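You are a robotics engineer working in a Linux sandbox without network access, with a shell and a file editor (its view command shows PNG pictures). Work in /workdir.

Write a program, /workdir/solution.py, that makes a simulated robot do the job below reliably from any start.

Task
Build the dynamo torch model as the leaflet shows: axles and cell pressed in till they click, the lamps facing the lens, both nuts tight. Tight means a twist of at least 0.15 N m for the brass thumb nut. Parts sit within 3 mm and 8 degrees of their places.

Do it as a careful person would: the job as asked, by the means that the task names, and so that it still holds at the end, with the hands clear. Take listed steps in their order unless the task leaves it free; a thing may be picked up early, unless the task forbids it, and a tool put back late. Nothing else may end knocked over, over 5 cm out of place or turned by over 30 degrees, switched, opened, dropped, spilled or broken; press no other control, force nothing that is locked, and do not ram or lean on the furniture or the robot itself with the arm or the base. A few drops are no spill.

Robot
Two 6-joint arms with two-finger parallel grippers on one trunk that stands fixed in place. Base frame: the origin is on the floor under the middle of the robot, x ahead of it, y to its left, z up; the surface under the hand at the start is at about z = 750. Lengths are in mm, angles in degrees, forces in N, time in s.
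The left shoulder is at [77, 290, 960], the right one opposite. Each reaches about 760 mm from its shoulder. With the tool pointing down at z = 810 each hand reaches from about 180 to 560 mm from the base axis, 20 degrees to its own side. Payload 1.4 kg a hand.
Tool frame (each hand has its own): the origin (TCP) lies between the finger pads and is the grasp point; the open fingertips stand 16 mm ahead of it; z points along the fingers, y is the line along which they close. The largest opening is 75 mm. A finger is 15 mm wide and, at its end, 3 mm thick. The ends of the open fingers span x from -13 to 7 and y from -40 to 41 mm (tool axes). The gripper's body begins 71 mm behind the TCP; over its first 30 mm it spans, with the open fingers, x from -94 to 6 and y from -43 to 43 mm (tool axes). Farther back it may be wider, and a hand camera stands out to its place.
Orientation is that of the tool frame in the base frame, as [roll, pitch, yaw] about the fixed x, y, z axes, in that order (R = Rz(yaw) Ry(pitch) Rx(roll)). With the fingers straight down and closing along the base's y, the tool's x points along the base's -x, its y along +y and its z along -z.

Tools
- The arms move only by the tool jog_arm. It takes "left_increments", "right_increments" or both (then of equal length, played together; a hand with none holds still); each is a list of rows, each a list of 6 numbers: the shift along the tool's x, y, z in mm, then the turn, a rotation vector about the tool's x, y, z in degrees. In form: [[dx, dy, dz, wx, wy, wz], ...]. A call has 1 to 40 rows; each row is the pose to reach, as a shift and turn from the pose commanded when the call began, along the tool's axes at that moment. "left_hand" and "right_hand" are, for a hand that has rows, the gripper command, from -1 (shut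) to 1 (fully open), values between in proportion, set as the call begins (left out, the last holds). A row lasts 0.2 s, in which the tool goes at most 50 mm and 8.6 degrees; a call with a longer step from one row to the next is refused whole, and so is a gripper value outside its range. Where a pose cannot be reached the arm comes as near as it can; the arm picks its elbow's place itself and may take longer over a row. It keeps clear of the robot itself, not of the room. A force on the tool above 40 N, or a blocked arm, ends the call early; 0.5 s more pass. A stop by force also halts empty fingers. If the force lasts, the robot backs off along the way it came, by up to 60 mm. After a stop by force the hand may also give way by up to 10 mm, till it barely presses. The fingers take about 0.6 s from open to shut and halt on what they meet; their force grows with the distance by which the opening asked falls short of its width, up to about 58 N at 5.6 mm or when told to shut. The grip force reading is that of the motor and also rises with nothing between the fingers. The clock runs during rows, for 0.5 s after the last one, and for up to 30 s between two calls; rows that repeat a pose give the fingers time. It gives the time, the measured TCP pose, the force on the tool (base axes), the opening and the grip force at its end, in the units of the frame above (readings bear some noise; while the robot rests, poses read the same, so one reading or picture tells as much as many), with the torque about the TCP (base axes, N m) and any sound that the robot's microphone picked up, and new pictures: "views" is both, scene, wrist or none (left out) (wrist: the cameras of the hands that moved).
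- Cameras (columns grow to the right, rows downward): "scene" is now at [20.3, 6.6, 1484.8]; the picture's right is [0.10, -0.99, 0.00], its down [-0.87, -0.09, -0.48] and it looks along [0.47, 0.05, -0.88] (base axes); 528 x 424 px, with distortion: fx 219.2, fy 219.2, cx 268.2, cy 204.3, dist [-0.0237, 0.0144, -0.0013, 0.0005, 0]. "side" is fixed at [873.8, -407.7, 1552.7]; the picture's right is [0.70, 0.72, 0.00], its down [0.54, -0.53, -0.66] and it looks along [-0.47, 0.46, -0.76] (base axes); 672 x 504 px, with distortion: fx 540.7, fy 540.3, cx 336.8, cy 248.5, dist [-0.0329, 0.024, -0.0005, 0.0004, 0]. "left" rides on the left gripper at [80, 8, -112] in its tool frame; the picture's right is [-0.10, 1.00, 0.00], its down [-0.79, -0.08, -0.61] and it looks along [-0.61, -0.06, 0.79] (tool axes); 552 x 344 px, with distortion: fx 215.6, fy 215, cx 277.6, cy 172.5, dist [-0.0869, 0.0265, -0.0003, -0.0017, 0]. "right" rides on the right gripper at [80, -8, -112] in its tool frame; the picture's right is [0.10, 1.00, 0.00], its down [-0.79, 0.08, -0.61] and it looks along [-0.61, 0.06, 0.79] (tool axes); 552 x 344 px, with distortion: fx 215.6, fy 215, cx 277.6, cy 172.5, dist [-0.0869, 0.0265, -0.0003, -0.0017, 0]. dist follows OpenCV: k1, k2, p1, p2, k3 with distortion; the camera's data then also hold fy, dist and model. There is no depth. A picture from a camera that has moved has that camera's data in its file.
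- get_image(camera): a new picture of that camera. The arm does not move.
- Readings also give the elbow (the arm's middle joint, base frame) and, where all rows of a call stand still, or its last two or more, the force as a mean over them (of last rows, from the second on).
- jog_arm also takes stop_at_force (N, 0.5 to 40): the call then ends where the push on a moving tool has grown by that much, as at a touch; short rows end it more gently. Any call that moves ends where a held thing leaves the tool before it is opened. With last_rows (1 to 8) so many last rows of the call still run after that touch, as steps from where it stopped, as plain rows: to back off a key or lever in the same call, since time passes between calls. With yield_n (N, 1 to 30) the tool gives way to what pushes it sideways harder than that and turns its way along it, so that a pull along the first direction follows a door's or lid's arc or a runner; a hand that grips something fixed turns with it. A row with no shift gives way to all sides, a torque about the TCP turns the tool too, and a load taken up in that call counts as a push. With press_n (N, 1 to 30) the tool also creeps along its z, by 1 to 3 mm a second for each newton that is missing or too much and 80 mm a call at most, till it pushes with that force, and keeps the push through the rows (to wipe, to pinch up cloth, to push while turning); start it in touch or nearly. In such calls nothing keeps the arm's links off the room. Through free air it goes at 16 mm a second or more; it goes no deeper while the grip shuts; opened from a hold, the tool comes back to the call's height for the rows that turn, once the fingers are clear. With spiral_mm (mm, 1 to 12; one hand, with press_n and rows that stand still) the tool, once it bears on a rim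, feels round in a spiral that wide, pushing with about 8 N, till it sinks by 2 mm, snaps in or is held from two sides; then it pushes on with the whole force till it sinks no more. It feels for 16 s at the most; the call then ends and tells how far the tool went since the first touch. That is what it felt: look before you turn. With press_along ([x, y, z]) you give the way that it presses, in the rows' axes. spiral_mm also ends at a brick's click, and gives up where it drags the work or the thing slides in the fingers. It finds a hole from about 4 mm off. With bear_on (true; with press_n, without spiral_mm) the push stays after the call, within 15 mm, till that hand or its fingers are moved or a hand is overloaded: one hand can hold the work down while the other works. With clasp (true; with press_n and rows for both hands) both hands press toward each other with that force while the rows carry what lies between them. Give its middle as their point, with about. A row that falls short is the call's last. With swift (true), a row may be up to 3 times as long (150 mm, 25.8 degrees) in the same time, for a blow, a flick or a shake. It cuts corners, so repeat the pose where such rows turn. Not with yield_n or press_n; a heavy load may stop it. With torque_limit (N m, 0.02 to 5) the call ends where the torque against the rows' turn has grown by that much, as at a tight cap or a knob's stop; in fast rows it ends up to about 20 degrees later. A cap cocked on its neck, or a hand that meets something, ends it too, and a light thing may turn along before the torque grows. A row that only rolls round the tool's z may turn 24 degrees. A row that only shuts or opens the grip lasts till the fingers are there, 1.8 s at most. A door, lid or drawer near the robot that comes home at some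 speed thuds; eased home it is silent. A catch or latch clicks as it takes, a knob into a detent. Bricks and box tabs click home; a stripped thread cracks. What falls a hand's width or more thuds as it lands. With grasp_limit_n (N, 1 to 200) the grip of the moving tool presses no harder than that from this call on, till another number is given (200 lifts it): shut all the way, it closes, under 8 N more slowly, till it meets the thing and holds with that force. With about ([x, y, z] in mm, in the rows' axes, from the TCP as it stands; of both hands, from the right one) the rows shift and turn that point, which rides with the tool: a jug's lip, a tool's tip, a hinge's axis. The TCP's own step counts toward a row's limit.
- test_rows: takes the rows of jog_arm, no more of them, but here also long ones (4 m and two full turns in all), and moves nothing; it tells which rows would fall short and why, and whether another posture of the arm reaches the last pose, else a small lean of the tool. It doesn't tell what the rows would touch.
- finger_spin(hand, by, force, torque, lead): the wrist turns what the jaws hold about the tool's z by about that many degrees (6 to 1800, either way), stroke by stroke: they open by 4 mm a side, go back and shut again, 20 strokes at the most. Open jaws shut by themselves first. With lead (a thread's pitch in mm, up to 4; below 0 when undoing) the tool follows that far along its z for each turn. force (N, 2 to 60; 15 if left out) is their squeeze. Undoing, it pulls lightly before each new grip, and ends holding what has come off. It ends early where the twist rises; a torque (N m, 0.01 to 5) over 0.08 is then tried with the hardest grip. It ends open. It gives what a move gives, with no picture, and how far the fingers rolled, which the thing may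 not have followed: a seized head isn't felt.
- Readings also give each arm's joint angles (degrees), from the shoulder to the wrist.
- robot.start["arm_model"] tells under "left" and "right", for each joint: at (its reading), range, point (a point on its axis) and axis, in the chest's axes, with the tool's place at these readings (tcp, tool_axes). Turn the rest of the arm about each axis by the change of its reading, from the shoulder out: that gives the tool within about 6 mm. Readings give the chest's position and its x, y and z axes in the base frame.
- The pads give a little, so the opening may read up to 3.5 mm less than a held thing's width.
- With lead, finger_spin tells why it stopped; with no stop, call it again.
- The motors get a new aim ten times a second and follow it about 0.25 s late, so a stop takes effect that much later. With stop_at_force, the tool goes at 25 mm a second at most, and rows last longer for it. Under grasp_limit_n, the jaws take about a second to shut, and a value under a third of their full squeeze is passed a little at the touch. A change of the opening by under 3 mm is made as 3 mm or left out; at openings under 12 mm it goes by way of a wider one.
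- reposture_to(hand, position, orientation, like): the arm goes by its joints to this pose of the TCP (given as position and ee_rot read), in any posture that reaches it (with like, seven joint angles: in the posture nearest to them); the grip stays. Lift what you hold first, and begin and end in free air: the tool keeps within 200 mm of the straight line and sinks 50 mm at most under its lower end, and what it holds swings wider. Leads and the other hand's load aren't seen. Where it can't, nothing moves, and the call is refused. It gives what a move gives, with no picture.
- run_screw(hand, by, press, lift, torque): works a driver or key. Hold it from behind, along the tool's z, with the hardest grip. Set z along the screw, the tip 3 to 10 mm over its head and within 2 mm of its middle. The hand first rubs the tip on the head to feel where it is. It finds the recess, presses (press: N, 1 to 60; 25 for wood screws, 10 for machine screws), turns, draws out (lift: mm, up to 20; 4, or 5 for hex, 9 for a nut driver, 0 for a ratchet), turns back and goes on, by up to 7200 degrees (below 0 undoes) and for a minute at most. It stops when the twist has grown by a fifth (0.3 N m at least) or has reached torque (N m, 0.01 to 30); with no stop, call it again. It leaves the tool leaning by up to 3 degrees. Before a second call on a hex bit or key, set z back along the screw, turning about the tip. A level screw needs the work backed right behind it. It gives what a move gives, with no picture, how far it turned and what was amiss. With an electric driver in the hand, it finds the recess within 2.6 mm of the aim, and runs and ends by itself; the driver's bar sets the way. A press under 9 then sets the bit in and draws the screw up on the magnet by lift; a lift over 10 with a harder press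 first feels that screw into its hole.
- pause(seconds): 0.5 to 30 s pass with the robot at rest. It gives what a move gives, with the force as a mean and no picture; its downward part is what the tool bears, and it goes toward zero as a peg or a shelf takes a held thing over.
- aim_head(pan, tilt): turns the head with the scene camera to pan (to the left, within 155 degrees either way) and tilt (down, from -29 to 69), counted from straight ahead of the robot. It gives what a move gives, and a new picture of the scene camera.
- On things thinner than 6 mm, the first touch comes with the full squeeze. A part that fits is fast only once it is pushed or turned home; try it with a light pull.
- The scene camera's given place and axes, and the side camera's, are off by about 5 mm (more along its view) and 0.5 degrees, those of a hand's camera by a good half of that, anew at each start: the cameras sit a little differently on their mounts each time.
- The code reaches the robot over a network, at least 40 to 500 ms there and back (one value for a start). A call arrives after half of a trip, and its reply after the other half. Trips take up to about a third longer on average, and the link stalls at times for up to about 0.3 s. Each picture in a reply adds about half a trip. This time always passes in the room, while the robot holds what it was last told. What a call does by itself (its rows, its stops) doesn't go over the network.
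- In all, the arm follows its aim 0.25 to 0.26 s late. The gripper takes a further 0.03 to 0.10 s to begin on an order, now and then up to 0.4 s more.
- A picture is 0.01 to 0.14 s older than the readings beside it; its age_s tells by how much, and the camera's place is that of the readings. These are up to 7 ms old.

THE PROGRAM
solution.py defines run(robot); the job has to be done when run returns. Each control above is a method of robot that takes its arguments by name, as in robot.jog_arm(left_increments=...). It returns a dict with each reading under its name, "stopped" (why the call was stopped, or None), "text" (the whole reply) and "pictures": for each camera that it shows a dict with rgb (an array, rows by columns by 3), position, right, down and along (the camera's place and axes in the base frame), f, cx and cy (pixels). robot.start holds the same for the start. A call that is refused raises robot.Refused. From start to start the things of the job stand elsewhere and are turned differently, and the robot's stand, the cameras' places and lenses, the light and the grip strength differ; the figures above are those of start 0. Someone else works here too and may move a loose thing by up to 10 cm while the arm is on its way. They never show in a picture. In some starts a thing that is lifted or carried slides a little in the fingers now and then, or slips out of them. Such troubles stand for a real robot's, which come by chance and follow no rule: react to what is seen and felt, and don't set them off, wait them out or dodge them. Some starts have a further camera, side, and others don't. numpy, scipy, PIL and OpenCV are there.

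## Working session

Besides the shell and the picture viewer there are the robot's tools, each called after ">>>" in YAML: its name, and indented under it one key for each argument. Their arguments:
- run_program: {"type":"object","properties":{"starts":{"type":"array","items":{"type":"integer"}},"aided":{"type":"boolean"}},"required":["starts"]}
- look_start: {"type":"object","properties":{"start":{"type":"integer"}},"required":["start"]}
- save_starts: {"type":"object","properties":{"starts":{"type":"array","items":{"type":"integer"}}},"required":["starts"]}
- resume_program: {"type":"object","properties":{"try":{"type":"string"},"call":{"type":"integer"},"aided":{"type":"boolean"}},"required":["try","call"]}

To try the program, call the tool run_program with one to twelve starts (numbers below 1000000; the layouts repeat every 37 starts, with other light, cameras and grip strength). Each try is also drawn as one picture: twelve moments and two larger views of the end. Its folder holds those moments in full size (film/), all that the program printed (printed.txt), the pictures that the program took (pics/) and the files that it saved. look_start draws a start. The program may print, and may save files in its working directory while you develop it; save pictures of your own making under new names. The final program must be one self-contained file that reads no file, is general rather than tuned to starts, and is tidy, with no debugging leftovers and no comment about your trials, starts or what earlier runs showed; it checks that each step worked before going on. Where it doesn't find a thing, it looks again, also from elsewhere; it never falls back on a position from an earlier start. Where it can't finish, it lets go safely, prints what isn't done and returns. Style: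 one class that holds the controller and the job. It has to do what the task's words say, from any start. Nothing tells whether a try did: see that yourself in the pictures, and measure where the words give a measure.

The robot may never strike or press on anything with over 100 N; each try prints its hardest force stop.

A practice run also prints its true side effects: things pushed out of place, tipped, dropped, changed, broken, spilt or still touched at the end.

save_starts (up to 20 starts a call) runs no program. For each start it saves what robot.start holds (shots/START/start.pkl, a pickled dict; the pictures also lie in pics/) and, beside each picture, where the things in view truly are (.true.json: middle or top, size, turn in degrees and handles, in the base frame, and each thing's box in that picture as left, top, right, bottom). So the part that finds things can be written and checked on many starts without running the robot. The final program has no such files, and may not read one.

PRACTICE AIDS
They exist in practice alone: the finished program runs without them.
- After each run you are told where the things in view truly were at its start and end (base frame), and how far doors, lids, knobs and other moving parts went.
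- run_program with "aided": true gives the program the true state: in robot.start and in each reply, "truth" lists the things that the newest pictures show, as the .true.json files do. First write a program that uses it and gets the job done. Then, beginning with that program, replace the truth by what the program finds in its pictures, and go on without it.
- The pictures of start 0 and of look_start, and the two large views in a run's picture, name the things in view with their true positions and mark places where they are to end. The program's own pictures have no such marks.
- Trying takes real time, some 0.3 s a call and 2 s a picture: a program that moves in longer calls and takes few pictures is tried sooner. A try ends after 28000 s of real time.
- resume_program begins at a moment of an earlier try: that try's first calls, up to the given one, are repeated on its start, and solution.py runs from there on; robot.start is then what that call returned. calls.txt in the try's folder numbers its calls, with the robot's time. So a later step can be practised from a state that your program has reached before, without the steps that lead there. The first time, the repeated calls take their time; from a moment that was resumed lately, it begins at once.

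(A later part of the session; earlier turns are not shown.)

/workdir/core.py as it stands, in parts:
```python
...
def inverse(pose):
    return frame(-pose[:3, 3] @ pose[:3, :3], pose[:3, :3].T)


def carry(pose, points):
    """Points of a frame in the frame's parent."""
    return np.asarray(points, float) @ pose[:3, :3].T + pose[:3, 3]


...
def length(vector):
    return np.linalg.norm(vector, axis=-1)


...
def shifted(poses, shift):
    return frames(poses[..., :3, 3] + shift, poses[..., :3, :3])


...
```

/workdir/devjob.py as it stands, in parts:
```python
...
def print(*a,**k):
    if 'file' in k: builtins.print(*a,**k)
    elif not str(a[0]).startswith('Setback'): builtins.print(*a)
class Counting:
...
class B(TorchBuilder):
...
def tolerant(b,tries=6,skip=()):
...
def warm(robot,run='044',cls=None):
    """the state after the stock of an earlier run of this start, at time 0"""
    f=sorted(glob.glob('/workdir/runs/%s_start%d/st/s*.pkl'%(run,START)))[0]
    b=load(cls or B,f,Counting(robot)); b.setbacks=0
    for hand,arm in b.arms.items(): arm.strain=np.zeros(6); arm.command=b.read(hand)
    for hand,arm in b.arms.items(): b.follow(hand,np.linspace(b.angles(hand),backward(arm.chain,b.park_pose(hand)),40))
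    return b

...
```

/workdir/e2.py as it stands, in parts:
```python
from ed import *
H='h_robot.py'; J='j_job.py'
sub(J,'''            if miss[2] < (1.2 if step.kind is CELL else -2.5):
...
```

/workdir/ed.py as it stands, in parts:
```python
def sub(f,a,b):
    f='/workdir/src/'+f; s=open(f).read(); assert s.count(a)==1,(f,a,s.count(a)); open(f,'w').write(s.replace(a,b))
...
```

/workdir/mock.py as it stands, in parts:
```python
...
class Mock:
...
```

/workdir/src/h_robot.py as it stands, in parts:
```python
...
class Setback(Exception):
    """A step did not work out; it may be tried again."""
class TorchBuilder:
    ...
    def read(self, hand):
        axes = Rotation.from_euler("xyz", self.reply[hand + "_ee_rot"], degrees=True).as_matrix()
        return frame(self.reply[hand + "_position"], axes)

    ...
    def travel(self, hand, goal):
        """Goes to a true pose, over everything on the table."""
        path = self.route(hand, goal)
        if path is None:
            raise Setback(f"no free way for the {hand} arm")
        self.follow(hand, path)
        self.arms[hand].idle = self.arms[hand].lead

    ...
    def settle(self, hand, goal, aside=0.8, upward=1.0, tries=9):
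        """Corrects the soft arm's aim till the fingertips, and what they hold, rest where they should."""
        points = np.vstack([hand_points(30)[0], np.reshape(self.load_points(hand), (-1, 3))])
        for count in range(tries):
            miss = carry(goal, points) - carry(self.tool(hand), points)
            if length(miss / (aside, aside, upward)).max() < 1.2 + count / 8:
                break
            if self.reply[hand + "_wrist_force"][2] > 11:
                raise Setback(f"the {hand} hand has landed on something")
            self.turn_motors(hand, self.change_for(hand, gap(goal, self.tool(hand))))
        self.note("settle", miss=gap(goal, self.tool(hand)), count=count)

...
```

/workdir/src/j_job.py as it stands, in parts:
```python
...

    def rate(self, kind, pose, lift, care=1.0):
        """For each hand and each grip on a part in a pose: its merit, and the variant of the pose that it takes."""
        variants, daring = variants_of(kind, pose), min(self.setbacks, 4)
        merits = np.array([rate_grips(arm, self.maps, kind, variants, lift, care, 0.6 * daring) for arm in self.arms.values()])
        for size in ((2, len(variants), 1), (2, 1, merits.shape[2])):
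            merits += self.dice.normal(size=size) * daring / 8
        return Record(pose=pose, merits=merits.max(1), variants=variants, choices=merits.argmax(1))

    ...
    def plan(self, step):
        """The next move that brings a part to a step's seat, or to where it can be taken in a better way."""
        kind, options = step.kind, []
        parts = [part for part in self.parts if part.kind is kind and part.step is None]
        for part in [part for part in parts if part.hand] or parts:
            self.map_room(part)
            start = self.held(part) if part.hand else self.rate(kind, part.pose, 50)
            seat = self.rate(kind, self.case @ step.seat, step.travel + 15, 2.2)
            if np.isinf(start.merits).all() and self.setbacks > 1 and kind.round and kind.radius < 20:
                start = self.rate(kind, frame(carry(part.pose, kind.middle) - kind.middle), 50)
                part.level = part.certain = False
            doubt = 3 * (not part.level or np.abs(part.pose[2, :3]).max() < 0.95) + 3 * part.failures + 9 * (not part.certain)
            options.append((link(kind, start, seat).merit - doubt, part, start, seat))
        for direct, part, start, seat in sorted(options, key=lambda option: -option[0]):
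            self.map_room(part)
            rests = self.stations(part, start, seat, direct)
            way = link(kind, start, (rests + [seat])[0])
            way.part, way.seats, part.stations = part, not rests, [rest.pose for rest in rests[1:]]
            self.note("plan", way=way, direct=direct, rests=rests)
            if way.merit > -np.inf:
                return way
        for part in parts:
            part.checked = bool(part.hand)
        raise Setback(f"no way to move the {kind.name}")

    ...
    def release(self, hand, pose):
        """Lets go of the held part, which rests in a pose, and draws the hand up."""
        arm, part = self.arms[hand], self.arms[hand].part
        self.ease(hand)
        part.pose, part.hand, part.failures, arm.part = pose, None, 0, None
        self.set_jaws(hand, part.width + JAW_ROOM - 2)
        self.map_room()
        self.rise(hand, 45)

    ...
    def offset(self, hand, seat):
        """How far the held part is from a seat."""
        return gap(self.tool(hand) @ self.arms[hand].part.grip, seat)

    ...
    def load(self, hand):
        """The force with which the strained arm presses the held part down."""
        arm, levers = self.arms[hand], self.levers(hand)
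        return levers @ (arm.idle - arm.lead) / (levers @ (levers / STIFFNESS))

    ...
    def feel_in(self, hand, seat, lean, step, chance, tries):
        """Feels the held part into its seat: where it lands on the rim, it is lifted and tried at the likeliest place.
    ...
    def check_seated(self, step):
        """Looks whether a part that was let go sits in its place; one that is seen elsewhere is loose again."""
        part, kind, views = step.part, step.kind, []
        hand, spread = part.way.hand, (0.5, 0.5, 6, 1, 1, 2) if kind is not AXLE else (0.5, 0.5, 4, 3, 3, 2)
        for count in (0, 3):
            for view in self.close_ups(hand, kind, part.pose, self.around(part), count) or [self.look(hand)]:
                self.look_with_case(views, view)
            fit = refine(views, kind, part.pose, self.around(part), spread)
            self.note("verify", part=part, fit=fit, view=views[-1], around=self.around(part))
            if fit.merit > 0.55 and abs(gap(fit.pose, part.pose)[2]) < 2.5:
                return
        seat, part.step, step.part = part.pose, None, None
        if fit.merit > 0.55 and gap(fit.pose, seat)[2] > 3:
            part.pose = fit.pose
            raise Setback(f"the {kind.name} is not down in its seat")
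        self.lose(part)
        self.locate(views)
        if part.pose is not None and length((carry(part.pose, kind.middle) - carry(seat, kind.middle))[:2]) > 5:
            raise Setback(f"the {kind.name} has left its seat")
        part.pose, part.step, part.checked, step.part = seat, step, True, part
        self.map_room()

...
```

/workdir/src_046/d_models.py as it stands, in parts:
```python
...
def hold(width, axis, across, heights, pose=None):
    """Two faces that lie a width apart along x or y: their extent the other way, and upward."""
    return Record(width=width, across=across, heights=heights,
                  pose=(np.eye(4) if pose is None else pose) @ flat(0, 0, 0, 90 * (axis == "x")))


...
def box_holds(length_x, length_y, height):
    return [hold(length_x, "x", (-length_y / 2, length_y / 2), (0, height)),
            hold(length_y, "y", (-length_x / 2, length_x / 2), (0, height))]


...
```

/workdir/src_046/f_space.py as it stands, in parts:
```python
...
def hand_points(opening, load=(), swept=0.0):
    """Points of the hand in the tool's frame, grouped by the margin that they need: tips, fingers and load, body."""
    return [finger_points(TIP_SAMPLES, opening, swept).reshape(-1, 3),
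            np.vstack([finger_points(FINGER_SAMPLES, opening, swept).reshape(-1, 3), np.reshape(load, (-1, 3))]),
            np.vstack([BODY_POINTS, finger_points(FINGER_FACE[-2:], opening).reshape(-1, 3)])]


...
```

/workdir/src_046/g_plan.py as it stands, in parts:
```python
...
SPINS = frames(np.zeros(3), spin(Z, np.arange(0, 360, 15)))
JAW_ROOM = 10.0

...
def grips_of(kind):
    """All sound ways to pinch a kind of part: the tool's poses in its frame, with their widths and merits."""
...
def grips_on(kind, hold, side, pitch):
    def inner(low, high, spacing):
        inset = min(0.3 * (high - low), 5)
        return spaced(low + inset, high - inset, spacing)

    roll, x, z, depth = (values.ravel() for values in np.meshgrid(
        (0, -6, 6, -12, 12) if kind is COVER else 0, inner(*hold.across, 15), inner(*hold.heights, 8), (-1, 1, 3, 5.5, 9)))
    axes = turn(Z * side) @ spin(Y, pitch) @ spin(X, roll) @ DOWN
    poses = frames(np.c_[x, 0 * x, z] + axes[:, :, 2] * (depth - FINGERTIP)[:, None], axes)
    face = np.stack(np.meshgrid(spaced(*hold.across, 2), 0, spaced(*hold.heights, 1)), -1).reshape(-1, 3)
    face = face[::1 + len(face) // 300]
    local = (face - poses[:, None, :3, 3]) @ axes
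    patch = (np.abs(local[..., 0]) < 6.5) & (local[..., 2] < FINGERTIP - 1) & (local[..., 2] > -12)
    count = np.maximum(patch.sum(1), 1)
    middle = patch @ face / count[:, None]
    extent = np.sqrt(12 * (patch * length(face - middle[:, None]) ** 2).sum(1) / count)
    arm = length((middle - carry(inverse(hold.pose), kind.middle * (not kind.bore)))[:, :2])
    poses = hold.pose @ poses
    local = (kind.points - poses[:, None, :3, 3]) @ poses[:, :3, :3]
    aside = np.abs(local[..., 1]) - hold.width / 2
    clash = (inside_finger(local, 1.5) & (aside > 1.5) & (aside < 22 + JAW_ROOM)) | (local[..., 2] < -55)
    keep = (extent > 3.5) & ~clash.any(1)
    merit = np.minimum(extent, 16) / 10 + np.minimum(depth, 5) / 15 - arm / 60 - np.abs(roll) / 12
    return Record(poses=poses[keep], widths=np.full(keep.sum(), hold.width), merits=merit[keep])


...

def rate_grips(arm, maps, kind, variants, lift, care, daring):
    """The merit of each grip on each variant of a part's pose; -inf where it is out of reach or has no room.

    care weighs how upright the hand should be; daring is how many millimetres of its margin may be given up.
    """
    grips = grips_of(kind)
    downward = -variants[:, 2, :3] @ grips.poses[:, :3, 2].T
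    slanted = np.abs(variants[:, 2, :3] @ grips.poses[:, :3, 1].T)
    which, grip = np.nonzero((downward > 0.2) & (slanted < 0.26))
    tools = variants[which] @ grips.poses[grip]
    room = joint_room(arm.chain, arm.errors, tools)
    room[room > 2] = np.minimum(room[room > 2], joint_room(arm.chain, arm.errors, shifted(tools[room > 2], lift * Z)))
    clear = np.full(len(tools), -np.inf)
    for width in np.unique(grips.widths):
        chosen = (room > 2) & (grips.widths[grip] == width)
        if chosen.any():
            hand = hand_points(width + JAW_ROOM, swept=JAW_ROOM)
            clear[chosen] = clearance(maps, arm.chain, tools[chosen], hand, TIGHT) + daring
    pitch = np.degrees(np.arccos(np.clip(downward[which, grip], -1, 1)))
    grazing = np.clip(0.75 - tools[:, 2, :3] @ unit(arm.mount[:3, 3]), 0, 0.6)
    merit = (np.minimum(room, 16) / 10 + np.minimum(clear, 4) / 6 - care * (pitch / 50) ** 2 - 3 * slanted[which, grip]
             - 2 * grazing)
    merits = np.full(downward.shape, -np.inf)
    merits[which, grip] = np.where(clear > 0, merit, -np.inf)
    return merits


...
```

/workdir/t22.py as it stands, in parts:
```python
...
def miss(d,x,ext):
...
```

```bash
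cd /workdir && cat src/d_models.py; cat mock.py; cat sm.py; cat lg.sh
```

```text
# ---------------------------------------------------------------- the things of the job (mm)

TABLE_TOP, BOARD_TOP = 750.0, 760.0
METAL = (np.nan, np.nan, np.nan)
COLOURS = dict(table=(200, 200, 200), board=(215, 195, 155), brown=(144, 112, 86), blue=(76, 119, 179), steel=METAL,
               orange=(225, 115, 65), black=(55, 55, 58), white=(225, 225, 225), copper=(175, 100, 55),
               grey=(80, 80, 84), yellow=(195, 170, 90), red=(190, 50, 45), green=(55, 135, 70),
               amber=(205, 188, 120), glass=(125, 165, 170), brass=(190, 145, 45), hand=(45, 45, 47),
               hole=(60, 58, 55), silver=(170, 170, 170))

# The case's frame: x toward the lens, y away from the lever's side, z up from what it stands on.
FLOOR = 26.0
HOLE_A, HOLE_B, HOLE_LEVER = (-70.3, 17.1), (-18.0, 31.7), (15.2, -24.0)
STUDS, CELL_RING = ((-128.8, 12.4), (62.35, 12.4)), (30.2, 40.4)


def disc(radius, z0, z1, colour, bore=0.0, at=(0.0, 0.0)):
    return prism(circle(radius, *at), z0, z1, colour, [circle(bore, *at)] if bore else [])


def block(x0, x1, y0, y1, z0, z1, colour, wall=0.0, spacing=2.0):
    hollow = [oblong(x0 + wall, x1 - wall, y0 + wall, y1 - wall)] if wall else []
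    return prism(oblong(x0, x1, y0, y1), z0, z1, colour, hollow, spacing=spacing)


def case_shape():
    outer, inner = oblong(-145.8, 145.8, -42.9, 67.7, 14.1), oblong(-142.7, 142.7, -39.8, 64.6, 10.9)
    rim = np.vstack([[4.2, -42.9], outer, [-75.6, -42.9], [-75.6, -39.8], inner[::-1], [4.2, -39.8]])
    holes = [circle(4.3, *at) for at in (HOLE_A, HOLE_B, HOLE_LEVER)]
    return [block(-155, 155, -78, 78, 2.4, FLOOR - 8, "brown", spacing=3),
            prism(outer, FLOOR - 8, FLOOR, "blue", holes, spacing=3),
            prism(rim, FLOOR, FLOOR + 8.6, "blue", spacing=3),
            block(42.5, 74.2, -34.8, -13.4, FLOOR, FLOOR + 8.1, "blue", 2.6, 3),
            *(block(x0, x1, -16.1, 40.8, FLOOR, FLOOR + 10.9, "blue", 2.6, 3)
              for x0, x1 in ((77.0, 94.0), (99.1, 126.0), (128.3, 140.0))),
            disc(14.7, FLOOR, FLOOR + 7.7, "blue", 11.8, CELL_RING),
            *(disc(2.9, FLOOR, FLOOR + 64.5, "steel", at=at) for at in STUDS),
            *(disc(2.7, FLOOR - 8, FLOOR + 10.8, "steel", at=at) for at in ((-85.4, -47.7), (-82.8, -70.7)))]


CASE = case_shape()

# The board's frame lies on its top, with the axes of the robot's base when it stands square.
CUPS = ((132, -215), (132, -270), (132, -325))
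BOARD = [block(-163, 177, -378, 378, -10, 0, "board", spacing=6),
         *(disc(8.6, 0, 16, "board", 5.6, at) for at in CUPS),
         *(disc(2.5, 0, 10, "board", at=(67, y)) for y in (-215, -270)),
         *(block(-46.7, 10.7, y - half, y + half, 0, 9, "board", 2.4)
           for y, half in ((-210, 8.4), (-275, 13.5), (-340, 6))),
         *(block(105, 169, y - 4, y + 4, 0, 14, "board") for y in (-60, 60))]
CLUTTER = [block(70, 300, -680, -433, -10, 16, "board"), block(-110, 90, -660, -455, -10, 50, "red"),
           block(235, 420, 255, 460, -10, 70, "orange"), block(280, 600, -900, 900, -10, 500, "white")]
TABLE = block(-205, 235, -445, 460, -30, -10, "table", spacing=6)
BLANKET = block(-230, 235, -430, 460, 0, 52, "table", spacing=50)
STAND = block(-200, 166, -435, 435, 805, 866, "black", spacing=50)
OVERHANG = 12.0
COLUMNS = [disc(radius, 866, 1500, "black", at=(x, y)) for radius, x, y in ((78, 60, -300), (95, 0, 0), (78, 60, 300))]


# A part's frame lies in the middle of its underside, with the axes of the case when it is fitted.
SIDEWAYS = frame(axes=np.array([Y, Z, X]).T)
HALF_TURN, UPSIDE_DOWN = turn(Z * 180), turn(Y * 180)
ON_SIDE, ON_FACE = turn(X * 90), turn(Y * 90)
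LEVER_HANDLE = flat(0, 0, 0, 199.5)


def stub(radius, x0, x1, colour, y, z):
    return prism(circle(radius, y, z), x0, x1, colour, pose=SIDEWAYS)


def arc(radius, first, last, count):
    angle = np.radians(np.linspace(first, last, count))
    return radius * np.c_[np.cos(angle), np.sin(angle)]


def lever_shape():
    outline = np.vstack([arc(11.6, 37, 323, 16), arc(69.5, -5.8, -53.2, 9), arc(83.2, -53.2, -4.8, 9),
                         arc(7, -90, 90, 7) + (118.4, 0)])
    return [prism(outline, 0, 10, "orange", [circle(4.1)], LEVER_HANDLE)]


def surface_points(shape, spacing):
    """Points on the rims and sides of a shape."""
    points = []
    for solid in shape:
        rim = solid.rim[::max(1, round(spacing / solid.spacing))]
        for z in np.linspace(solid.low[2], solid.high[2], 2 + int((solid.high[2] - solid.low[2]) / (2 * spacing))):
            points.append(carry(solid.pose, np.c_[rim, np.full(len(rim), z)]))
    return np.vstack(points)


def make_kind(name, shape, holds, round=False, twins=(), lookalikes=(), marks=(), lying=(), colour=None, bore=0.0,
              clarity=0.75, body=None):
    """A kind of part.

    holds are the places where it can be pinched. twins are the turns that leave it the same, lookalikes those that
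    only its marks tell apart, and lying those that bring it to its other ways of resting. clarity is the share of
    its edges that good pictures show. body is its solid core, where teeth make it look wider.
    """
    points = surface_points(body or shape, 4 if len(shape[0].rim) < 150 else 8)
    middle = (points.min(0) + points.max(0)) / 2

    def about_middle(turns):
        return [frame(middle - axes @ middle, axes) for axes in (np.eye(3), *turns)]

    return Record(name=name, shape=shape, holds=holds, round=round, points=points, middle=middle, marks=marks,
                  height=points[:, 2].max(), radius=length(points - middle).max(), twins=about_middle(twins),
                  lookalikes=about_middle(lookalikes), attitudes=[np.eye(3), *lying], colour=colour or shape[0].colour,
                  rests=[axes @ other for axes in (np.eye(3), *lying) if np.abs(axes).max(0).min() > 0.99
                         for other in (np.eye(3), *lookalikes)],
                  bore=bore, clarity=clarity, toothed=bool(body), grips=None)


def spot_mark(pose, inner, outer, contrast):
    """A round spot on the face whose normal is the pose's z: a ring within it differs from a ring round it."""
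    rings = np.vstack([arc(radius, 0, 330, 12) for radius in (inner, outer)])
    return Record(points=carry(pose, np.c_[rings, np.zeros(24)]), weights=np.repeat([1, -1], 12) / 12,
                  normal=pose[:3, 2], contrast=contrast)


def rib_mark(pose, halves, period, contrast):
    """Ribs that run along y on the face whose normal is the pose's z."""
    x, y = (values.ravel() for values in np.meshgrid(*(np.linspace(-half, half, 4 * half + 1) for half in halves)))
    wave = np.exp(2j * np.pi * x / period) * np.cos(0.5 * np.pi * x / halves[0])
    return Record(points=carry(pose, np.c_[x, y, 0 * x]), weights=2 * (wave - wave.mean()) / np.abs(wave).sum(),
                  normal=pose[:3, 2], contrast=contrast)


def hold(width, axis, across, heights, pose=None):
    """Two faces that lie a width apart along x or y: their extent the other way, and upward."""
    return Record(width=width, across=across, heights=heights,
                  pose=(np.eye(4) if pose is None else pose) @ flat(0, 0, 0, 90 * (axis == "x")))


def wheel(name, radius, height, colour, bore=0.0, shape=None, clarity=0.75, teeth=0.0):
    return make_kind(name, shape or [disc(radius + teeth, 0, height, colour, bore)],
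                     [hold(2 * radius, "y", (0, 0), (0, height))], round=True, twins=[UPSIDE_DOWN],
                     lying=[ON_FACE] * (radius < 20), colour=colour, bore=bore, clarity=clarity,
                     body=[disc(radius, 0, height, colour)] if teeth else None)


def box_holds(length_x, length_y, height):
    return [hold(length_x, "x", (-length_y / 2, length_y / 2), (0, height)),
            hold(length_y, "y", (-length_x / 2, length_x / 2), (0, height))]


AXLE = wheel("axle", 4, 54, "steel", shape=[disc(3.6, 0, 54, "steel")], clarity=0.62)
AXLE_END = [disc(3.6, 38, 54, "steel")]
COIL = wheel("coil", 22, 11, "copper", 4.1, [disc(22, 0, 1.6, "grey"), disc(20, 1.6, 9.4, "copper"),
                                             disc(22, 9.4, 11, "grey", 4.1), disc(18.2, -0.05, 11.05, "copper", 8.8)])
BLACK_PINION = wheel("black pinion", 11.4, 24, "black", 4.3, clarity=0.62, teeth=1.5)
WHITE_PINION = wheel("white pinion", 11.2, 14, "white", 4.3, clarity=0.58, teeth=1.5)
FLYWHEEL = wheel("flywheel", 26.8, 12, "steel", 4.1)
SLEEVE = wheel("sleeve", 7.9, 48, "black", 3.3)
LEVER = make_kind("lever", lever_shape(), [hold(14, "y", (14, 66), (0, 10), LEVER_HANDLE),
                                           hold(14, "y", (86, 118), (0, 10), LEVER_HANDLE)],
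                  lying=[UPSIDE_DOWN], bore=4.1)
GEAR = make_kind("yellow gear", [disc(43.2, 0, 8.3, "yellow"), disc(11.1, 8.3, 19, "yellow", 4.1)],
                 [hold(22, "y", (0, 0), (8.3, 19))], round=True, bore=4.1, clarity=0.5)
SWITCH = make_kind("switch", [block(-12, 12, -7, 7, 0, 20.3, "red")], box_holds(24, 14, 20), twins=[HALF_TURN],
                   lookalikes=[UPSIDE_DOWN], marks=[rib_mark(frame((0, 0, 20.3)), (10, 4), 4.2, 0.012)],
                   lying=[ON_SIDE, ON_FACE])
CELL = make_kind("cell", [disc(10.8, 0, 23.5, "green"), disc(7.3, 23.5, 24.5, "steel")],
                 [hold(22, "y", (0, 0), (0, 23.5))], round=True, lookalikes=[UPSIDE_DOWN],
                 marks=[spot_mark(frame((0, 0, 24)), 3.5, 9, 0.17)], lying=[ON_FACE])
LAMP_BOARD = make_kind("lamp board", [block(-4.9, 4.9, -25, 25, 0, 11.7, "black"),
                                      block(-1.5, 1.5, -25, 25, 11.7, 40, "green"),
                                      *(stub(3.9, 1.5, 11, "white", y, 24.7) for y in (-15, 0, 15))],
                       [hold(50, "y", (-1.5, 1.5), (0, 40))], lying=[ON_FACE, ON_FACE.T], colour="green", clarity=0.6)
REFLECTOR = make_kind("reflector", [block(-10, 10, -25, 25, 0, 36, "steel")], box_holds(20, 50, 36),
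                      lookalikes=[HALF_TURN, UPSIDE_DOWN, HALF_TURN @ UPSIDE_DOWN], lying=[ON_FACE],
                      marks=[spot_mark(frame((10 * side, y, 24.4), turn(Y * 90 * side)), inner, outer, 0.2)
                             for side, inner, outer in ((1, 4.8, 7.8), (-1, 1.2, 5)) for y in (-15, 0, 15)])
LENS = make_kind("lens", [block(-2.5, 2.5, -25, 25, 0, 40, "amber")], box_holds(5, 50, 40),
                 twins=[HALF_TURN, UPSIDE_DOWN, HALF_TURN @ UPSIDE_DOWN], lying=[ON_FACE], clarity=0.62)
COVER = make_kind("cover", [prism(oblong(-110, 110, -27, 27, 12), 0, 5, "glass", [circle(3.5, x) for x in (-95.5, 95.5)])],
                  [hold(54, "y", (-60, 60), (0, 5))], twins=[HALF_TURN, UPSIDE_DOWN, HALF_TURN @ UPSIDE_DOWN],
                  clarity=0.62)
NUT = make_kind("nut", [disc(12, 6, 15, "brass", 3), disc(5.5, 0, 6, "brass", 3)], [hold(24, "y", (0, 0), (6, 15))],
                round=True, lying=[turn(Y * 42), ON_FACE, UPSIDE_DOWN], bore=3.0, clarity=0.68)


def make_step(kind, place, z, travel, click=False):
    """One part's place in the case's frame; it is guided over the last millimetres of its travel down to it."""
    span = 0 if kind.round or kind is LEVER else np.abs(kind.points[:, :2]).max()
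    return Record(kind=kind, seat=frame((*place, z)), travel=travel, click=click, span=span, part=None, done=False,
                  rocks=z + travel == AXLE_TOP)


AXLE_TOP, STUD_TOP, COVER_TOP, THREAD = FLOOR + 46, FLOOR + 64.5, FLOOR + 53, 5.0
LEAFLET = [*((AXLE, hole, FLOOR - 8, 8, True) for hole in (HOLE_A, HOLE_B, HOLE_LEVER)),
           *((kind, hole, z, AXLE_TOP - z) for kind, hole, z in (
               (COIL, HOLE_B, FLOOR), (BLACK_PINION, HOLE_A, FLOOR), (LEVER, HOLE_LEVER, FLOOR),
               (FLYWHEEL, HOLE_B, FLOOR + 11), (GEAR, HOLE_A, FLOOR + 24), (WHITE_PINION, HOLE_B, FLOOR + 23))),
           (SWITCH, (58.35, -24.1), FLOOR, 8.1), (CELL, CELL_RING, FLOOR, 7.7, True),
           *((kind, (x, 12.35), FLOOR, 10.9) for kind, x in ((LAMP_BOARD, 85.5), (REFLECTOR, 112.55), (LENS, 134.15))),
           *((SLEEVE, stud, FLOOR, STUD_TOP - FLOOR) for stud in STUDS),
           (COVER, np.mean(STUDS, 0), FLOOR + 48, STUD_TOP - FLOOR - 48),
           *((NUT, stud, COVER_TOP + THREAD, STUD_TOP - COVER_TOP - THREAD) for stud in STUDS)]

# The holders on the board, and the order in which loose parts are looked for: the most distinct ones first.
HOLDERS = [*((AXLE, flat(*cup, 0)) for cup in CUPS), (LENS, flat(-18, -340, 0, -90)), (COVER, flat(137, 0, 14, -90))]
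SEARCH_ORDER = [COVER, LEVER, GEAR, COIL, SWITCH, CELL, LAMP_BOARD, NUT, LENS, BLACK_PINION, SLEEVE, WHITE_PINION,
                FLYWHEEL, REFLECTOR, AXLE]
exec(open('replay.py').read())
class Mock:
    Refused=ValueError; n=0
    def __init__(s,b): s.b=b; s.C={h:b.read(h) for h in HANDS}; s.floor=-1e9
    def jog_arm(s,**a):
        s.n+=1; r=dict(s.b.reply); r['text']=''; r['stopped']=None
        for h in HANDS:
            if h+'_increments' in a:
                R=np.array(a[h+'_increments']); assert len(R)<=40; P=[np.eye(4)]+[frame(x[:3],turn(x[3:])) for x in R]
                for p,q in zip(P,P[1:]): g=gap(q,p); assert length(g[:3])<=50 and length(g[3:])<=8.6,g
                s.C[h]=s.C[h]@P[-1]; T=s.C[h]; ch=s.b.arms[h].chain
                if s.b.arms[h].part is not None:
                    q=qc=backward(ch,T); G=s.b.arms[h].part.grip; F=0
                    for _ in range(60):
                        tool,pt,ax=forward(ch,q); lev=np.cross(ax,(tool@G)[:3,3]-pt)[:,2]/1000; pen=s.floor-(true_tool(ch,s.b.arms[h].errors,q)@G)[2,3]
                        F=max(0,F+.5*pen/1000/(lev@np.radians(lev/STIFFNESS))); q=.5*q+.5*(qc+F*lev/STIFFNESS)
                    T=forward(ch,q)[0]
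                r[h+'_position']=T[:3,3]; r[h+'_ee_rot']=Rotation.from_matrix(T[:3,:3]).as_euler('xyz',degrees=True)
        return r
if __name__=='__main__':
    b=load(B,'runs/044_start0/st/s0143.pkl'); b.robot=m=Mock(b); hand='right'; part=b.arms[hand].part; b.arms[hand].strain=np.zeros(6); step=b.steps[0]
    seat=part.way.end; b.travel(hand,shifted(seat@inverse(part.grip),20*Z)); m.floor=seat[2,3]+5
    print(b.feel_in(hand,seat,0*Z,step,np.ones(900),2),m.n); b.straighten(hand,seat); print(b.slide(hand,seat)); b.wiggle(hand,4); print(b.slide(hand,seat),m.n)
    b.release(hand,seat); b.travel(hand,b.park_pose(hand)); print(m.n)
import sys,glob,re,itertools
for d in sorted(glob.glob('runs/%s_start*'%sys.argv[1]),key=lambda d:int(d.split('start')[1])):
    L=[re.sub(r'SETBACK |the ','',l.strip())[:60] for l in open(d+'/log.txt') if re.search('SETBACK|GAVE|END|Error',l)]
    out=[]
    for k,g in itertools.groupby(L,key=lambda l:l.split(' ',1)[1]):
        g=list(g); out.append(g[0]+(' x%d'%len(g) if len(g)>1 else ''))
    print(d.split('start')[1]+':','; '.join(out[:22]+out[22:][-1:]))
#!/bin/bash
# lg.sh RUN START FROM TO : log lines between call numbers
awk -v a=$3 -v b=$4 '{ if (match($0,/#[0-9]+/)) n=substr($0,RSTART+1,RLENGTH-1)+0; if (n>=a && n<=b) print }' /workdir/runs/$1_start$2/log.txt | cut -c1-${5:-230}
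```

```bash
cd /workdir && cat > e1.py <<'EOF'
from ed import *
sub('d_models.py','''def hold(width, axis, across, heights, pose=None):
    """Two faces that lie a width apart along x or y: their extent the other way, and upward."""
    return Record(width=width, across=across, heights=heights,
''','''def hold(width, axis, across, heights, pose=None, merit=0.0):
    """Two faces that lie a width apart along x or y: their extent the other way, and upward."""
    return Record(width=width, across=across, heights=heights, merit=merit,
''')
sub('d_models.py','''"amber")], box_holds(5, 50, 40),
''','''"amber")],
                 [hold(5, "x", (-25, 25), (0, 40)), hold(50, "y", (-2.5, 2.5), (0, 40), merit=-1.5)],
''')
sub('g_plan.py','JAW_ROOM = 10.0','JAW_ROOM, RELEASE_ROOM = 10.0, 8.0')
sub('g_plan.py','merit = np.minimum(extent, 16) / 10 +','merit = hold.merit + np.minimum(extent, 16) / 10 +')
sub('g_plan.py','def rate_grips(arm, maps, kind, variants, lift, care, daring):','def rate_grips(arm, maps, kind, variants, lift, seating, daring):')
sub('g_plan.py','''    care weighs how upright the hand should be; daring is how many millimetres of its margin may be given up.
    """
    grips = grips_of(kind)
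''','''    For seating, the hand should be more upright and opens less; daring is how many millimetres of its margin may be
    given up.
    """
    grips, (care, spare) = grips_of(kind), (2.2, RELEASE_ROOM) if seating else (1.0, JAW_ROOM)
''')
sub('g_plan.py','hand_points(width + JAW_ROOM, swept=JAW_ROOM)','hand_points(width + spare, swept=spare)')
sub('j_job.py','def rate(self, kind, pose, lift, care=1.0):','def rate(self, kind, pose, lift, seating=False):')
sub('j_job.py','''np.array([rate_grips(arm, self.maps, kind, variants, lift, care, 0.6 * daring) for arm in self.arms.values()])''','''np.array([rate_grips(arm, self.maps, kind, variants, lift, seating, 0.6 * daring)
                           for arm in self.arms.values()])''')
sub('j_job.py','step.travel + 15, 2.2)','step.travel + 15, seating=True)')
sub('j_job.py','part.width + JAW_ROOM - 2)','part.width + RELEASE_ROOM)')
sub('j_job.py','''        if part.pose is not None and length((carry(part.pose, kind.middle) - carry(seat, kind.middle))[:2]) > 5:
            raise''','''        if (fit.merit < 0.3 and len(views) > 2 if part.pose is None
                else length((carry(part.pose, kind.middle) - carry(seat, kind.middle))[:2]) > 5):
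            raise''')
sub('j_job.py','one that is seen elsewhere is loose again','one that is not seen there is loose again')
sub('h_robot.py','''            if length(miss / (aside, aside, upward)).max() < 1.2 + count / 8:
                break
            if self.reply[hand + "_wrist_force"][2] > 11:
                raise Setback(f"the {hand} hand has landed on something")
''','''            landed = self.reply[hand + "_wrist_force"][2] > 6 and miss[:, 2].mean() < 0
            if landed and miss[:, 2].mean() < -4:
                raise Setback(f"the {hand} hand has landed on something")
            if landed or length(miss / (aside, aside, upward)).max() < 1.2 + count / 8:
                break
''')
EOF
python e1.py && sed -i 's/arm.strain=np.zeros(6); arm.command=b.read(hand)/arm.lead=arm.idle=np.zeros(6)/' devjob.py && sed -i 's/b.arms\[hand\].strain=np.zeros(6)/b.arms[hand].lead=b.arms[hand].idle=np.zeros(6)/; s/b.slide(hand,seat)/b.slide(hand,seat,True)/g' mock.py && python mock.py; cat t62.py; cat t82.py; cat src/f_space.py
```

```text
    peck aim [-0.  -0.1  0. ] at [ 1.   1.1 -3.  -0. ] (-0.5, 4.5, 10)
    ENGAGED 0
    clicked [-191.1 -269.5    5.   -60.2   43.1    4.6] [-0.1, -0.3, -0.5] load 33.2
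    peck aim [-0.1 -0.3 -0. ] at [ 0.9  0.8 -3.  -0. ] (-0.5, 4.5, 27)
    ENGAGED 1
    clicked [-191.1 -269.5    5.   -60.2   43.1    4.6] [-0.1, -0.3, -0.5] load 33.2
False 35
    slid [ 0.4  0.4  5.   0.1 -0.1 -0. ] [-0.1, -0.3, -0.5] load 6.5
[ 0.37  0.41  5.    0.08 -0.08 -0.  ]
    slid [ 0.4  0.5  5.   0.1 -0.1 -0. ] [-0.1, -0.3, -0.5] load 6.6
[ 0.41  0.45  5.    0.1  -0.1  -0.  ] 54
58
import os; os.environ['OPENBLAS_NUM_THREADS']='1'
exec(open('/workdir/devjob.py').read())
def LOG(*a): pass
def trial(f):
    b=load(B,f); b.robot=Record(n=0); [setattr(p,'certain',True) for p in b.parts]; line='%s missing %s: '%(f.split('/')[1],[p.kind.name for p in b.missing()]); t=time.process_time()
    for step in b.steps:
        if b.missing(step.kind): continue
        out=[]; w=None
        for b.setbacks in range(5):
            try:
                for leg in range(6):
                    w=b.plan(step); G=grips_of(step.kind).poses[w.index]; out.append('%s%.1f(%.0f>%.0f)'%(w.hand[0],w.merit,angle_between((w.start@G)[:3,2],-Z),angle_between((w.end@G)[:3,2],-Z)))
                    if w.seats: break
                    w.part.pose=w.end; w.part.level=w.part.certain=True
                break
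            except Setback as e: out.append('X'); w=None
        if w is None: w=Record(part=[p for p in b.parts if p.kind is step.kind and p.step is None][0],merit=-9)
        if len(out)>1 or w.merit<3: line+=' | %s %s'%(step.kind.name,' '.join(out))
        w.part.pose=b.case@step.seat; w.part.step=step; step.part=w.part
    builtins.print(line,'%.0fs'%(time.process_time()-t),flush=True)
if __name__=='__main__':
    for st in sys.argv[1:]: trial(f'runs/016_start{st}/stock.pkl' if st.isdigit() else st)
exec(open('mock.py').read().split("if __name__")[0])
def dbg(b,hand,goal):
    arm,start,groups=b.arms[hand],b.tool(hand),hand_points(b.opening(hand),b.load_points(hand))
    hr=lambda ang: clearance(b.sky,arm.chain,true_tool(arm.chain,arm.errors,ang),groups,ROOMY)-arm.doubt
    for name,pose in (('start',start),('goal',goal)):
        poses=shifted(pose,np.arange(0,200,5.)[:,None]*Z); jr=joint_room(arm.chain,arm.errors,poses); n=np.cumprod(np.r_[True,jr[1:]>.5]).sum()
        ang=motor_angles(arm.chain,arm.errors,poses[:n]); print(name,pose[:3,3].round(),ang[0].round(),'->',ang[-1].round(),'n',n,hr(ang).round())
class D(B):
    def save(s,**k): pass
    def route(s,hand,goal):
        p=super().route(hand,goal)
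        if p is None: print('NO WAY',hand,'missing',len(s.missing())); dbg(s,hand,goal)
        return p
for run,n,k in (('046_start7',32,1),('046_start36',116,12)):
    b=state_before(run,n,D); b.robot=Mock(b); b.robot.truth={}
    way=b.plan(b.steps[k])
    try: b.pick(way)
    except Exception as e: print(repr(e))


# ---------------------------------------------------------------- the hand and the room that it needs

FINGERTIP = 16.0
FINGER_FACE = np.array([(7, 16), (-6, 16), (-25, -3), (-54, -33), (-95, -49), (-95, -70), (7, -70)], float)
MAP_CORNER, MAP_SIZE = np.array([0.0, -800.0]), (900, 1600)
TIGHT, ROOMY = (1.5, 3, 8, 38), (4, 8, 16, 48)


def finger_points(face, opening, swept=0.0):
    """Points on the sides of both fingers over (x, z) points of their face, and of their pads once they have shut."""
    thick = np.clip(0.168 * (7 - face[:, 0]) + 0.36 * (FINGERTIP - face[:, 1]) - 2.5, 3, 28)
    return np.array([np.c_[face[:, 0], side * (opening / 2 + 0 * thick + out), face[:, 1]]
                     for side in (-1, 1) for out in (0, thick, -swept / 2)[:2 + bool(swept)]])


def face_samples(spacing, z0, z1):
    """Points that cover a band of a finger's face."""
    points = []
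    for z in np.linspace(z0, z1, int(np.ceil((z1 - z0) / spacing)) + 1):
        far = np.interp(z, FINGER_FACE[5:0:-1, 1], FINGER_FACE[5:0:-1, 0])
        points += [(x, z) for x in np.linspace(far, 7, int(np.ceil((7 - far) / spacing)) + 1)]
    return np.array(points)


def box_points(*spans, spacing):
    """Points that cover the surface of a box."""
    axes = [np.linspace(low, high, int(np.ceil((high - low) / spacing)) + 1) for low, high in spans]
    points = np.stack(np.meshgrid(*axes), -1).reshape(-1, 3)
    return points[(points[:, :, None] == np.array(spans)).any((1, 2))]


TIP_SAMPLES, FINGER_SAMPLES = face_samples(6.5, -4, FINGERTIP), face_samples(11, -49, -10)
BODY_POINTS = np.vstack([box_points((-94, 6), (-43, 43), (-101, -71), spacing=30),
                         box_points((68, 92), (-20, 20), (-124, -100), spacing=24),
                         np.linspace((60, 0, -120), (0, 0, -140), 5)])


def hand_points(opening, load=(), swept=0.0):
    """Points of the hand in the tool's frame, grouped by the margin that they need: tips, fingers and load, body."""
    return [finger_points(TIP_SAMPLES, opening, swept).reshape(-1, 3),
            np.vstack([finger_points(FINGER_SAMPLES, opening, swept).reshape(-1, 3), np.reshape(load, (-1, 3))]),
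            np.vstack([BODY_POINTS, finger_points(FINGER_FACE[-2:], opening).reshape(-1, 3)])]


def hand_mask(view, tool, opening):
    """The pixels of a wrist picture that the hand covers."""
    mask = np.zeros(view.rgb.shape[:2], np.uint8)
    fingers = finger_points(np.delete(FINGER_FACE, 4, 0) * (1, 1), opening).reshape(2, -1, 3)
    palm = box_points((-94, 10), (-50, 50), (-80, -62), spacing=15)
    for points in (*fingers, palm):
        cv2.fillConvexPoly(mask, cv2.convexHull(np.round(project(view, carry(tool, points))).astype(np.int32)), 1)
    return cv2.dilate(mask, np.ones((5, 5), np.uint8)) > 0


def corners_of(solid, pose):
    return carry(pose, np.vstack([np.c_[solid.start, np.full(len(solid.start), z)]
                                  for z in (solid.low[2], solid.high[2])]))


def height_map(solids):
    """The height of what stands on each square millimetre, in tenths of a millimetre."""
    heights = np.full(MAP_SIZE[::-1], 10 * TABLE_TOP, np.int16)
    for corners, solid, pose in sorted(((corners_of(*s), *s) for s in solids), key=lambda item: item[0][:, 2].max()):
        flat_points = np.round((corners[:, :2] - MAP_CORNER) * 8).astype(np.int32)
        if abs(pose[2, 2]) > 0.99:
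            loops = np.split(flat_points[:len(solid.start)], solid.breaks)
        else:
            loops = [cv2.convexHull(flat_points)]
        cv2.fillPoly(heights, loops, int(10 * corners[:, 2].max()), shift=3)
    return {0: heights}


def height_at(maps, points, margin=0):
    """The greatest height within a margin of each point."""
    if margin not in maps:
        size = 2 * int(margin) + 1
        brush = cv2.getStructuringElement(cv2.MORPH_ELLIPSE if margin < 20 else cv2.MORPH_RECT, (size, size))
        maps[margin] = cv2.dilate(maps[0], brush)
    u = np.clip((points[..., 0] - (MAP_CORNER[0] - 0.5)).astype(np.int32), 0, MAP_SIZE[0] - 1)
    v = np.clip((points[..., 1] - (MAP_CORNER[1] - 0.5)).astype(np.int32), 0, MAP_SIZE[1] - 1)
    return maps[margin][v, u] * np.float32(0.1)


def clearance(maps, chain, poses, groups, margins):
    """How far the hand and wrist stay above everything at each pose, less their margins."""
    least = np.full(len(poses), np.inf)
    joints = forward(chain, backward(chain, poses))[1]
    wrist = np.stack([joints[:, 3], joints[:, 5], joints[:, 5] + 1.5 * (joints[:, 4] - joints[:, 5]),
                      poses[:, :3] @ (-44, 0, -120, 1)], 1)
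    for group, margin, lift in zip(groups, margins, TIGHT):
        alive = np.flatnonzero(least > -10)
        for batch in np.array_split(alive, 1 + len(alive) // 1500):
            local = np.c_[group, np.ones(len(group))].astype(np.float32)
            points = local @ poses[batch, :3].transpose(0, 2, 1).astype(np.float32)
            heights = height_at(maps, points, margin)
            beneath = (heights > STAND.high[2] - 8) & (points[..., 2] < STAND.low[2] - 15)
            heights[beneath] = height_at(maps, points[beneath] + OVERHANG * X, margin)
            least[batch] = np.minimum(least[batch], (points[..., 2] - heights).min(1) - lift)
    return np.minimum(least, (wrist[..., 2] - height_at(maps, wrist, margins[3])).min(1) - TIGHT[3])
```

```bash
cd /workdir && cat > t90.py <<'EOF'
exec(open('mock.py').read().split("if __name__")[0])
class D(B):
    def steer(s,hand,step,push=0.):
        super().steer(hand,step,push); print('   steer',step.round(1),push,'->',s.offset(hand,seat).round(1),'load %.1f'%s.load(hand),s.arms[hand].lead.round(2))
b=load(D,'runs/044_start0/st/s0143.pkl'); b.robot=m=Mock(b); hand='right'; part=b.arms[hand].part; b.arms[hand].lead=b.arms[hand].idle=np.zeros(6); step=b.steps[0]
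seat=part.way.end; b.travel(hand,shifted(seat@inverse(part.grip),20*Z)); m.floor=seat[2,3]+5
print(b.feel_in(hand,seat,0*Z,step,np.ones(900),1),m.n)
EOF
python t90.py 2>&1 | head -40; diff <(grep -A14 "def click_in" src_046/j_job.py) <(grep -A14 "def click_in" src/j_job.py); grep -A22 "def send" src_046/h_robot.py
```

```text
   steer [-0.1  0.  -5.   0.  -0.   0. ] 0.0 -> [ 0.  -0.1 15.  -0.   0.  -0. ] load 0.0 [ 0. -0.  0. -0. -0. -0.]
   steer [-0.  0. -2.  0. -0.  0.] 0.0 -> [-0.  -0.1 13.  -0.  -0.  -0. ] load 0.0 [-0. -0.  0. -0. -0. -0.]
   steer [-0.  0. -2.  0.  0.  0.] 0.0 -> [-0.  -0.1 11.  -0.   0.  -0. ] load -0.0 [-0. -0.  0. -0. -0. -0.]
   steer [-0.  0. -2.  0. -0.  0.] 0.0 -> [-0.  -0.1  9.   0.   0.  -0. ] load 0.0 [-0. -0.  0. -0. -0. -0.]
   steer [-0. -0. -2. -0. -0.  0.] 0.0 -> [-0.  -0.1  7.   0.   0.  -0. ] load -0.0 [ 0. -0.  0. -0.  0. -0.]
   steer [ 0.  0. -2. -0. -0.  0.] 0.0 -> [-0.  -0.1  5.   0.   0.  -0. ] load 0.0 [ 0. -0.  0. -0.  0. -0.]
   steer [-0. -0. -2. -0. -0.  0.] 0.0 -> [ 1.   1.1  5.   0.3 -0.3 -0. ] load 0.3 [ 0.    0.11  0.07  0.19 -0.04 -0.01]
   steer [0. 0. 0. 0. 0. 0.] 2.1 -> [ 1.   1.1  5.   0.3 -0.3 -0. ] load 2.4 [ 0.    1.03  0.64  1.71 -0.32 -0.03]
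   steer [0. 0. 0. 0. 0. 0.] 2.1 -> [ 1.   1.1  5.   0.3 -0.3 -0. ] load 4.5 [ 0.    1.95  1.21  3.23 -0.6  -0.06]
    peck aim [-0.  -0.1  0. ] at [ 1.   1.1 -3.  -0. ] (-0.5, 4.5, 10)
    ENGAGED 0
   steer [-0.  -0.  -0.  -0.1  0.1  0. ] 3.5 -> [ 1.   1.   5.   0.2 -0.2 -0. ] load 8.0 [ 0.    3.48  2.15  5.75 -1.08 -0.11]
   steer [ 0.   0.  -0.  -0.1  0.1  0. ] 3.5 -> [ 0.9  1.   5.   0.1 -0.1 -0. ] load 11.5 [-0.    5.01  3.09  8.25 -1.55 -0.15]
   steer [ 0.  0. -0. -0.  0.  0.] 3.5 -> [ 0.9  0.9  5.   0.1 -0.1 -0. ] load 15.0 [-0.    6.54  4.03 10.75 -2.03 -0.19]
   steer [ 0.  0. -0. -0.  0.  0.] 3.5 -> [ 0.9  0.9  5.   0.  -0.  -0. ] load 18.5 [-0.    8.08  4.98 13.25 -2.5  -0.23]
   steer [ 0.  0. -0. -0.  0.  0.] 3.5 -> [ 0.9  0.9  5.   0.  -0.  -0. ] load 22.0 [-0.    9.61  5.92 15.75 -2.97 -0.28]
   steer [ 0.  0. -0. -0.  0.  0.] 3.5 -> [ 0.9  0.9  5.  -0.  -0.   0. ] load 25.5 [-0.   11.13  6.86 18.24 -3.45 -0.32]
   steer [ 0.   0.1 -0.   0.   0.  -0. ] 3.5 -> [-190.1 -268.4    5.   -60.2   43.1    4.6] load 33.2 [ -0.     6.57   0.73 -39.25  -7.53   4.95]
    clicked [-191.1 -269.5    5.   -60.2   43.1    4.6] [-0.1, -0.3, -0.5] load 33.2
False 18
13,15c13,15
<         """Brings an engaged part to the end of its travel, past ledges and stop pins; tells whether it got there."""
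<         if step.click:
<             return self.click_in(hand, seat)
---
>         """Brings an engaged part to the end of its travel, past ledges and stop pins; tells whether it may be let go.
> 
>         A wheel that binds far down on its axle slides on by its own weight once the fingers open.
    def send(self, hand, path, **options):
        """One call that turns the motors' aims by as much as it takes from the present angles through a path.

        What the motors fall short by adds to the arm's strain, which a stop takes away.
        """
        arm, before = self.arms[hand], self.angles(hand)
        aims = forward(arm.chain, np.vstack([before, path]) + arm.strain)[0]
        steps = inverse(aims[0]) @ aims[1:]
        rows = np.c_[steps[:, :3, 3], turn_of(steps)]
        self.reply = self.robot.jog_arm(**{hand + "_increments": rows.round(3).tolist()}, **options)
        text, after, swings = self.reply["text"], self.angles(hand), np.array(path)[:, 0]
        self.clicked |= "snap" in text or "click" in text
        arm.strain = (arm.strain + path[-1] - after) * (not self.reply["stopped"] and "out of reach" not in text)
        for swing in np.diff(np.r_[before[0], swings[np.abs(swings - swings[-1]) > 0.5], after[0]]):
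            arm.slack = np.clip(arm.slack + swing / USUAL_ERRORS[PLAY], -1, 1)
        part = arm.part
        if part is not None and self.opening(hand) < part.width - 4:
            part.pose, part.hand, part.last, arm.part = None, None, self.tool(hand)[:3, 3], None
            raise Setback(f"the {part.kind.name} slipped out of the fingers")
        if self.reply["stopped"] and "torque_limit" not in options:
            raise Setback(f"the {hand} arm was stopped: {self.reply['stopped']}")

    def follow(self, hand, path, stride=30.0, **options):
```

```bash
cd /workdir && (timeout 250 python t82.py 2>&1 | cut -c1-220 | tail -12) ; (timeout 280 python t62.py 2 9 > o1.txt 2>&1 & timeout 280 python t62.py 6 32 > o2.txt 2>&1; wait; cat o1.txt o2.txt | cut -c1-700)
```

```text
#0 PLAN axle right SEAT merit 6.5 w8 pitch 0 -> 0 tcp [-0.  0.  9.] from [ 488. -169.  814.] to [386.  65. 833.] cpu 1.2
AttributeError("'Mock' object has no attribute 'get_image'")
#0 PLAN reflector right RELAY1 (direct 2.5) merit 6.4 w50 pitch 0 -> 0 tcp [ 5.  0. 35.] from [ 241. -254.  751.] to [ 309. -153.  760.] cpu 1.5
AttributeError("'Mock' object has no attribute 'get_image'")
016_start2 missing []:  | flywheel l4.7(2>0) l5.3(0>0) | nut l5.4(3>23) l5.7(0>0) 12s
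016_start9 missing []:  | coil l5.2(2>0) l5.1(0>0) | black pinion l3.2(29>53) l6.5(0>0) | white pinion X X l4.1(21>38) l2.8(52>38) l6.6(0>0) | cell r6.0(0>0) l6.0(0>0) l2.8(38>52) l5.8(0>0) | reflector r6.0(9>8) r6.4(0>0) 26s
016_start6 missing ['white pinion']:  | cell r5.8(8>8) l5.3(15>15) l2.8(38>52) l5.8(0>0) | lamp board r6.3(1>0) l5.7(15>15) | reflector r6.4(1>0) r5.6(15>15) | nut r5.6(5>0) r5.7(0>0) 22s
016_start32 missing []:  | black pinion l2.4(45>45) l6.5(0>0) | lever l5.3(1>0) l5.0(0>0) | flywheel l1.3(25>45) l5.3(0>0) | white pinion l5.8(8>8) l2.0(52>38) l5.4(0>0) | cell r6.1(2>0) l6.0(0>0) l2.8(37>52) l5.8(0>0) | sleeve r6.5(1>0) l6.5(0>0) | sleeve r1.9(37>52) r6.3(7>8) | nut r5.7(0>0) l5.7(0>0) 49s
```

```bash
cd /workdir && cp -r src src_047 && cat > solution.py <<'EOF'
import os; os.environ['OPENBLAS_NUM_THREADS']='1'
exec(open('/workdir/devjob.py').read())
CAP=140
def run(robot):
    tolerant(B(Counting(robot)),tries=8)
EOF
python -c "
exec(open('solution.py').read()); print('ok')"; df -h /workdir | tail -1; du -sh runs
```

```text
ok
/dev/vda        252G  5.9G   76G   8% /
4.3G	runs
```

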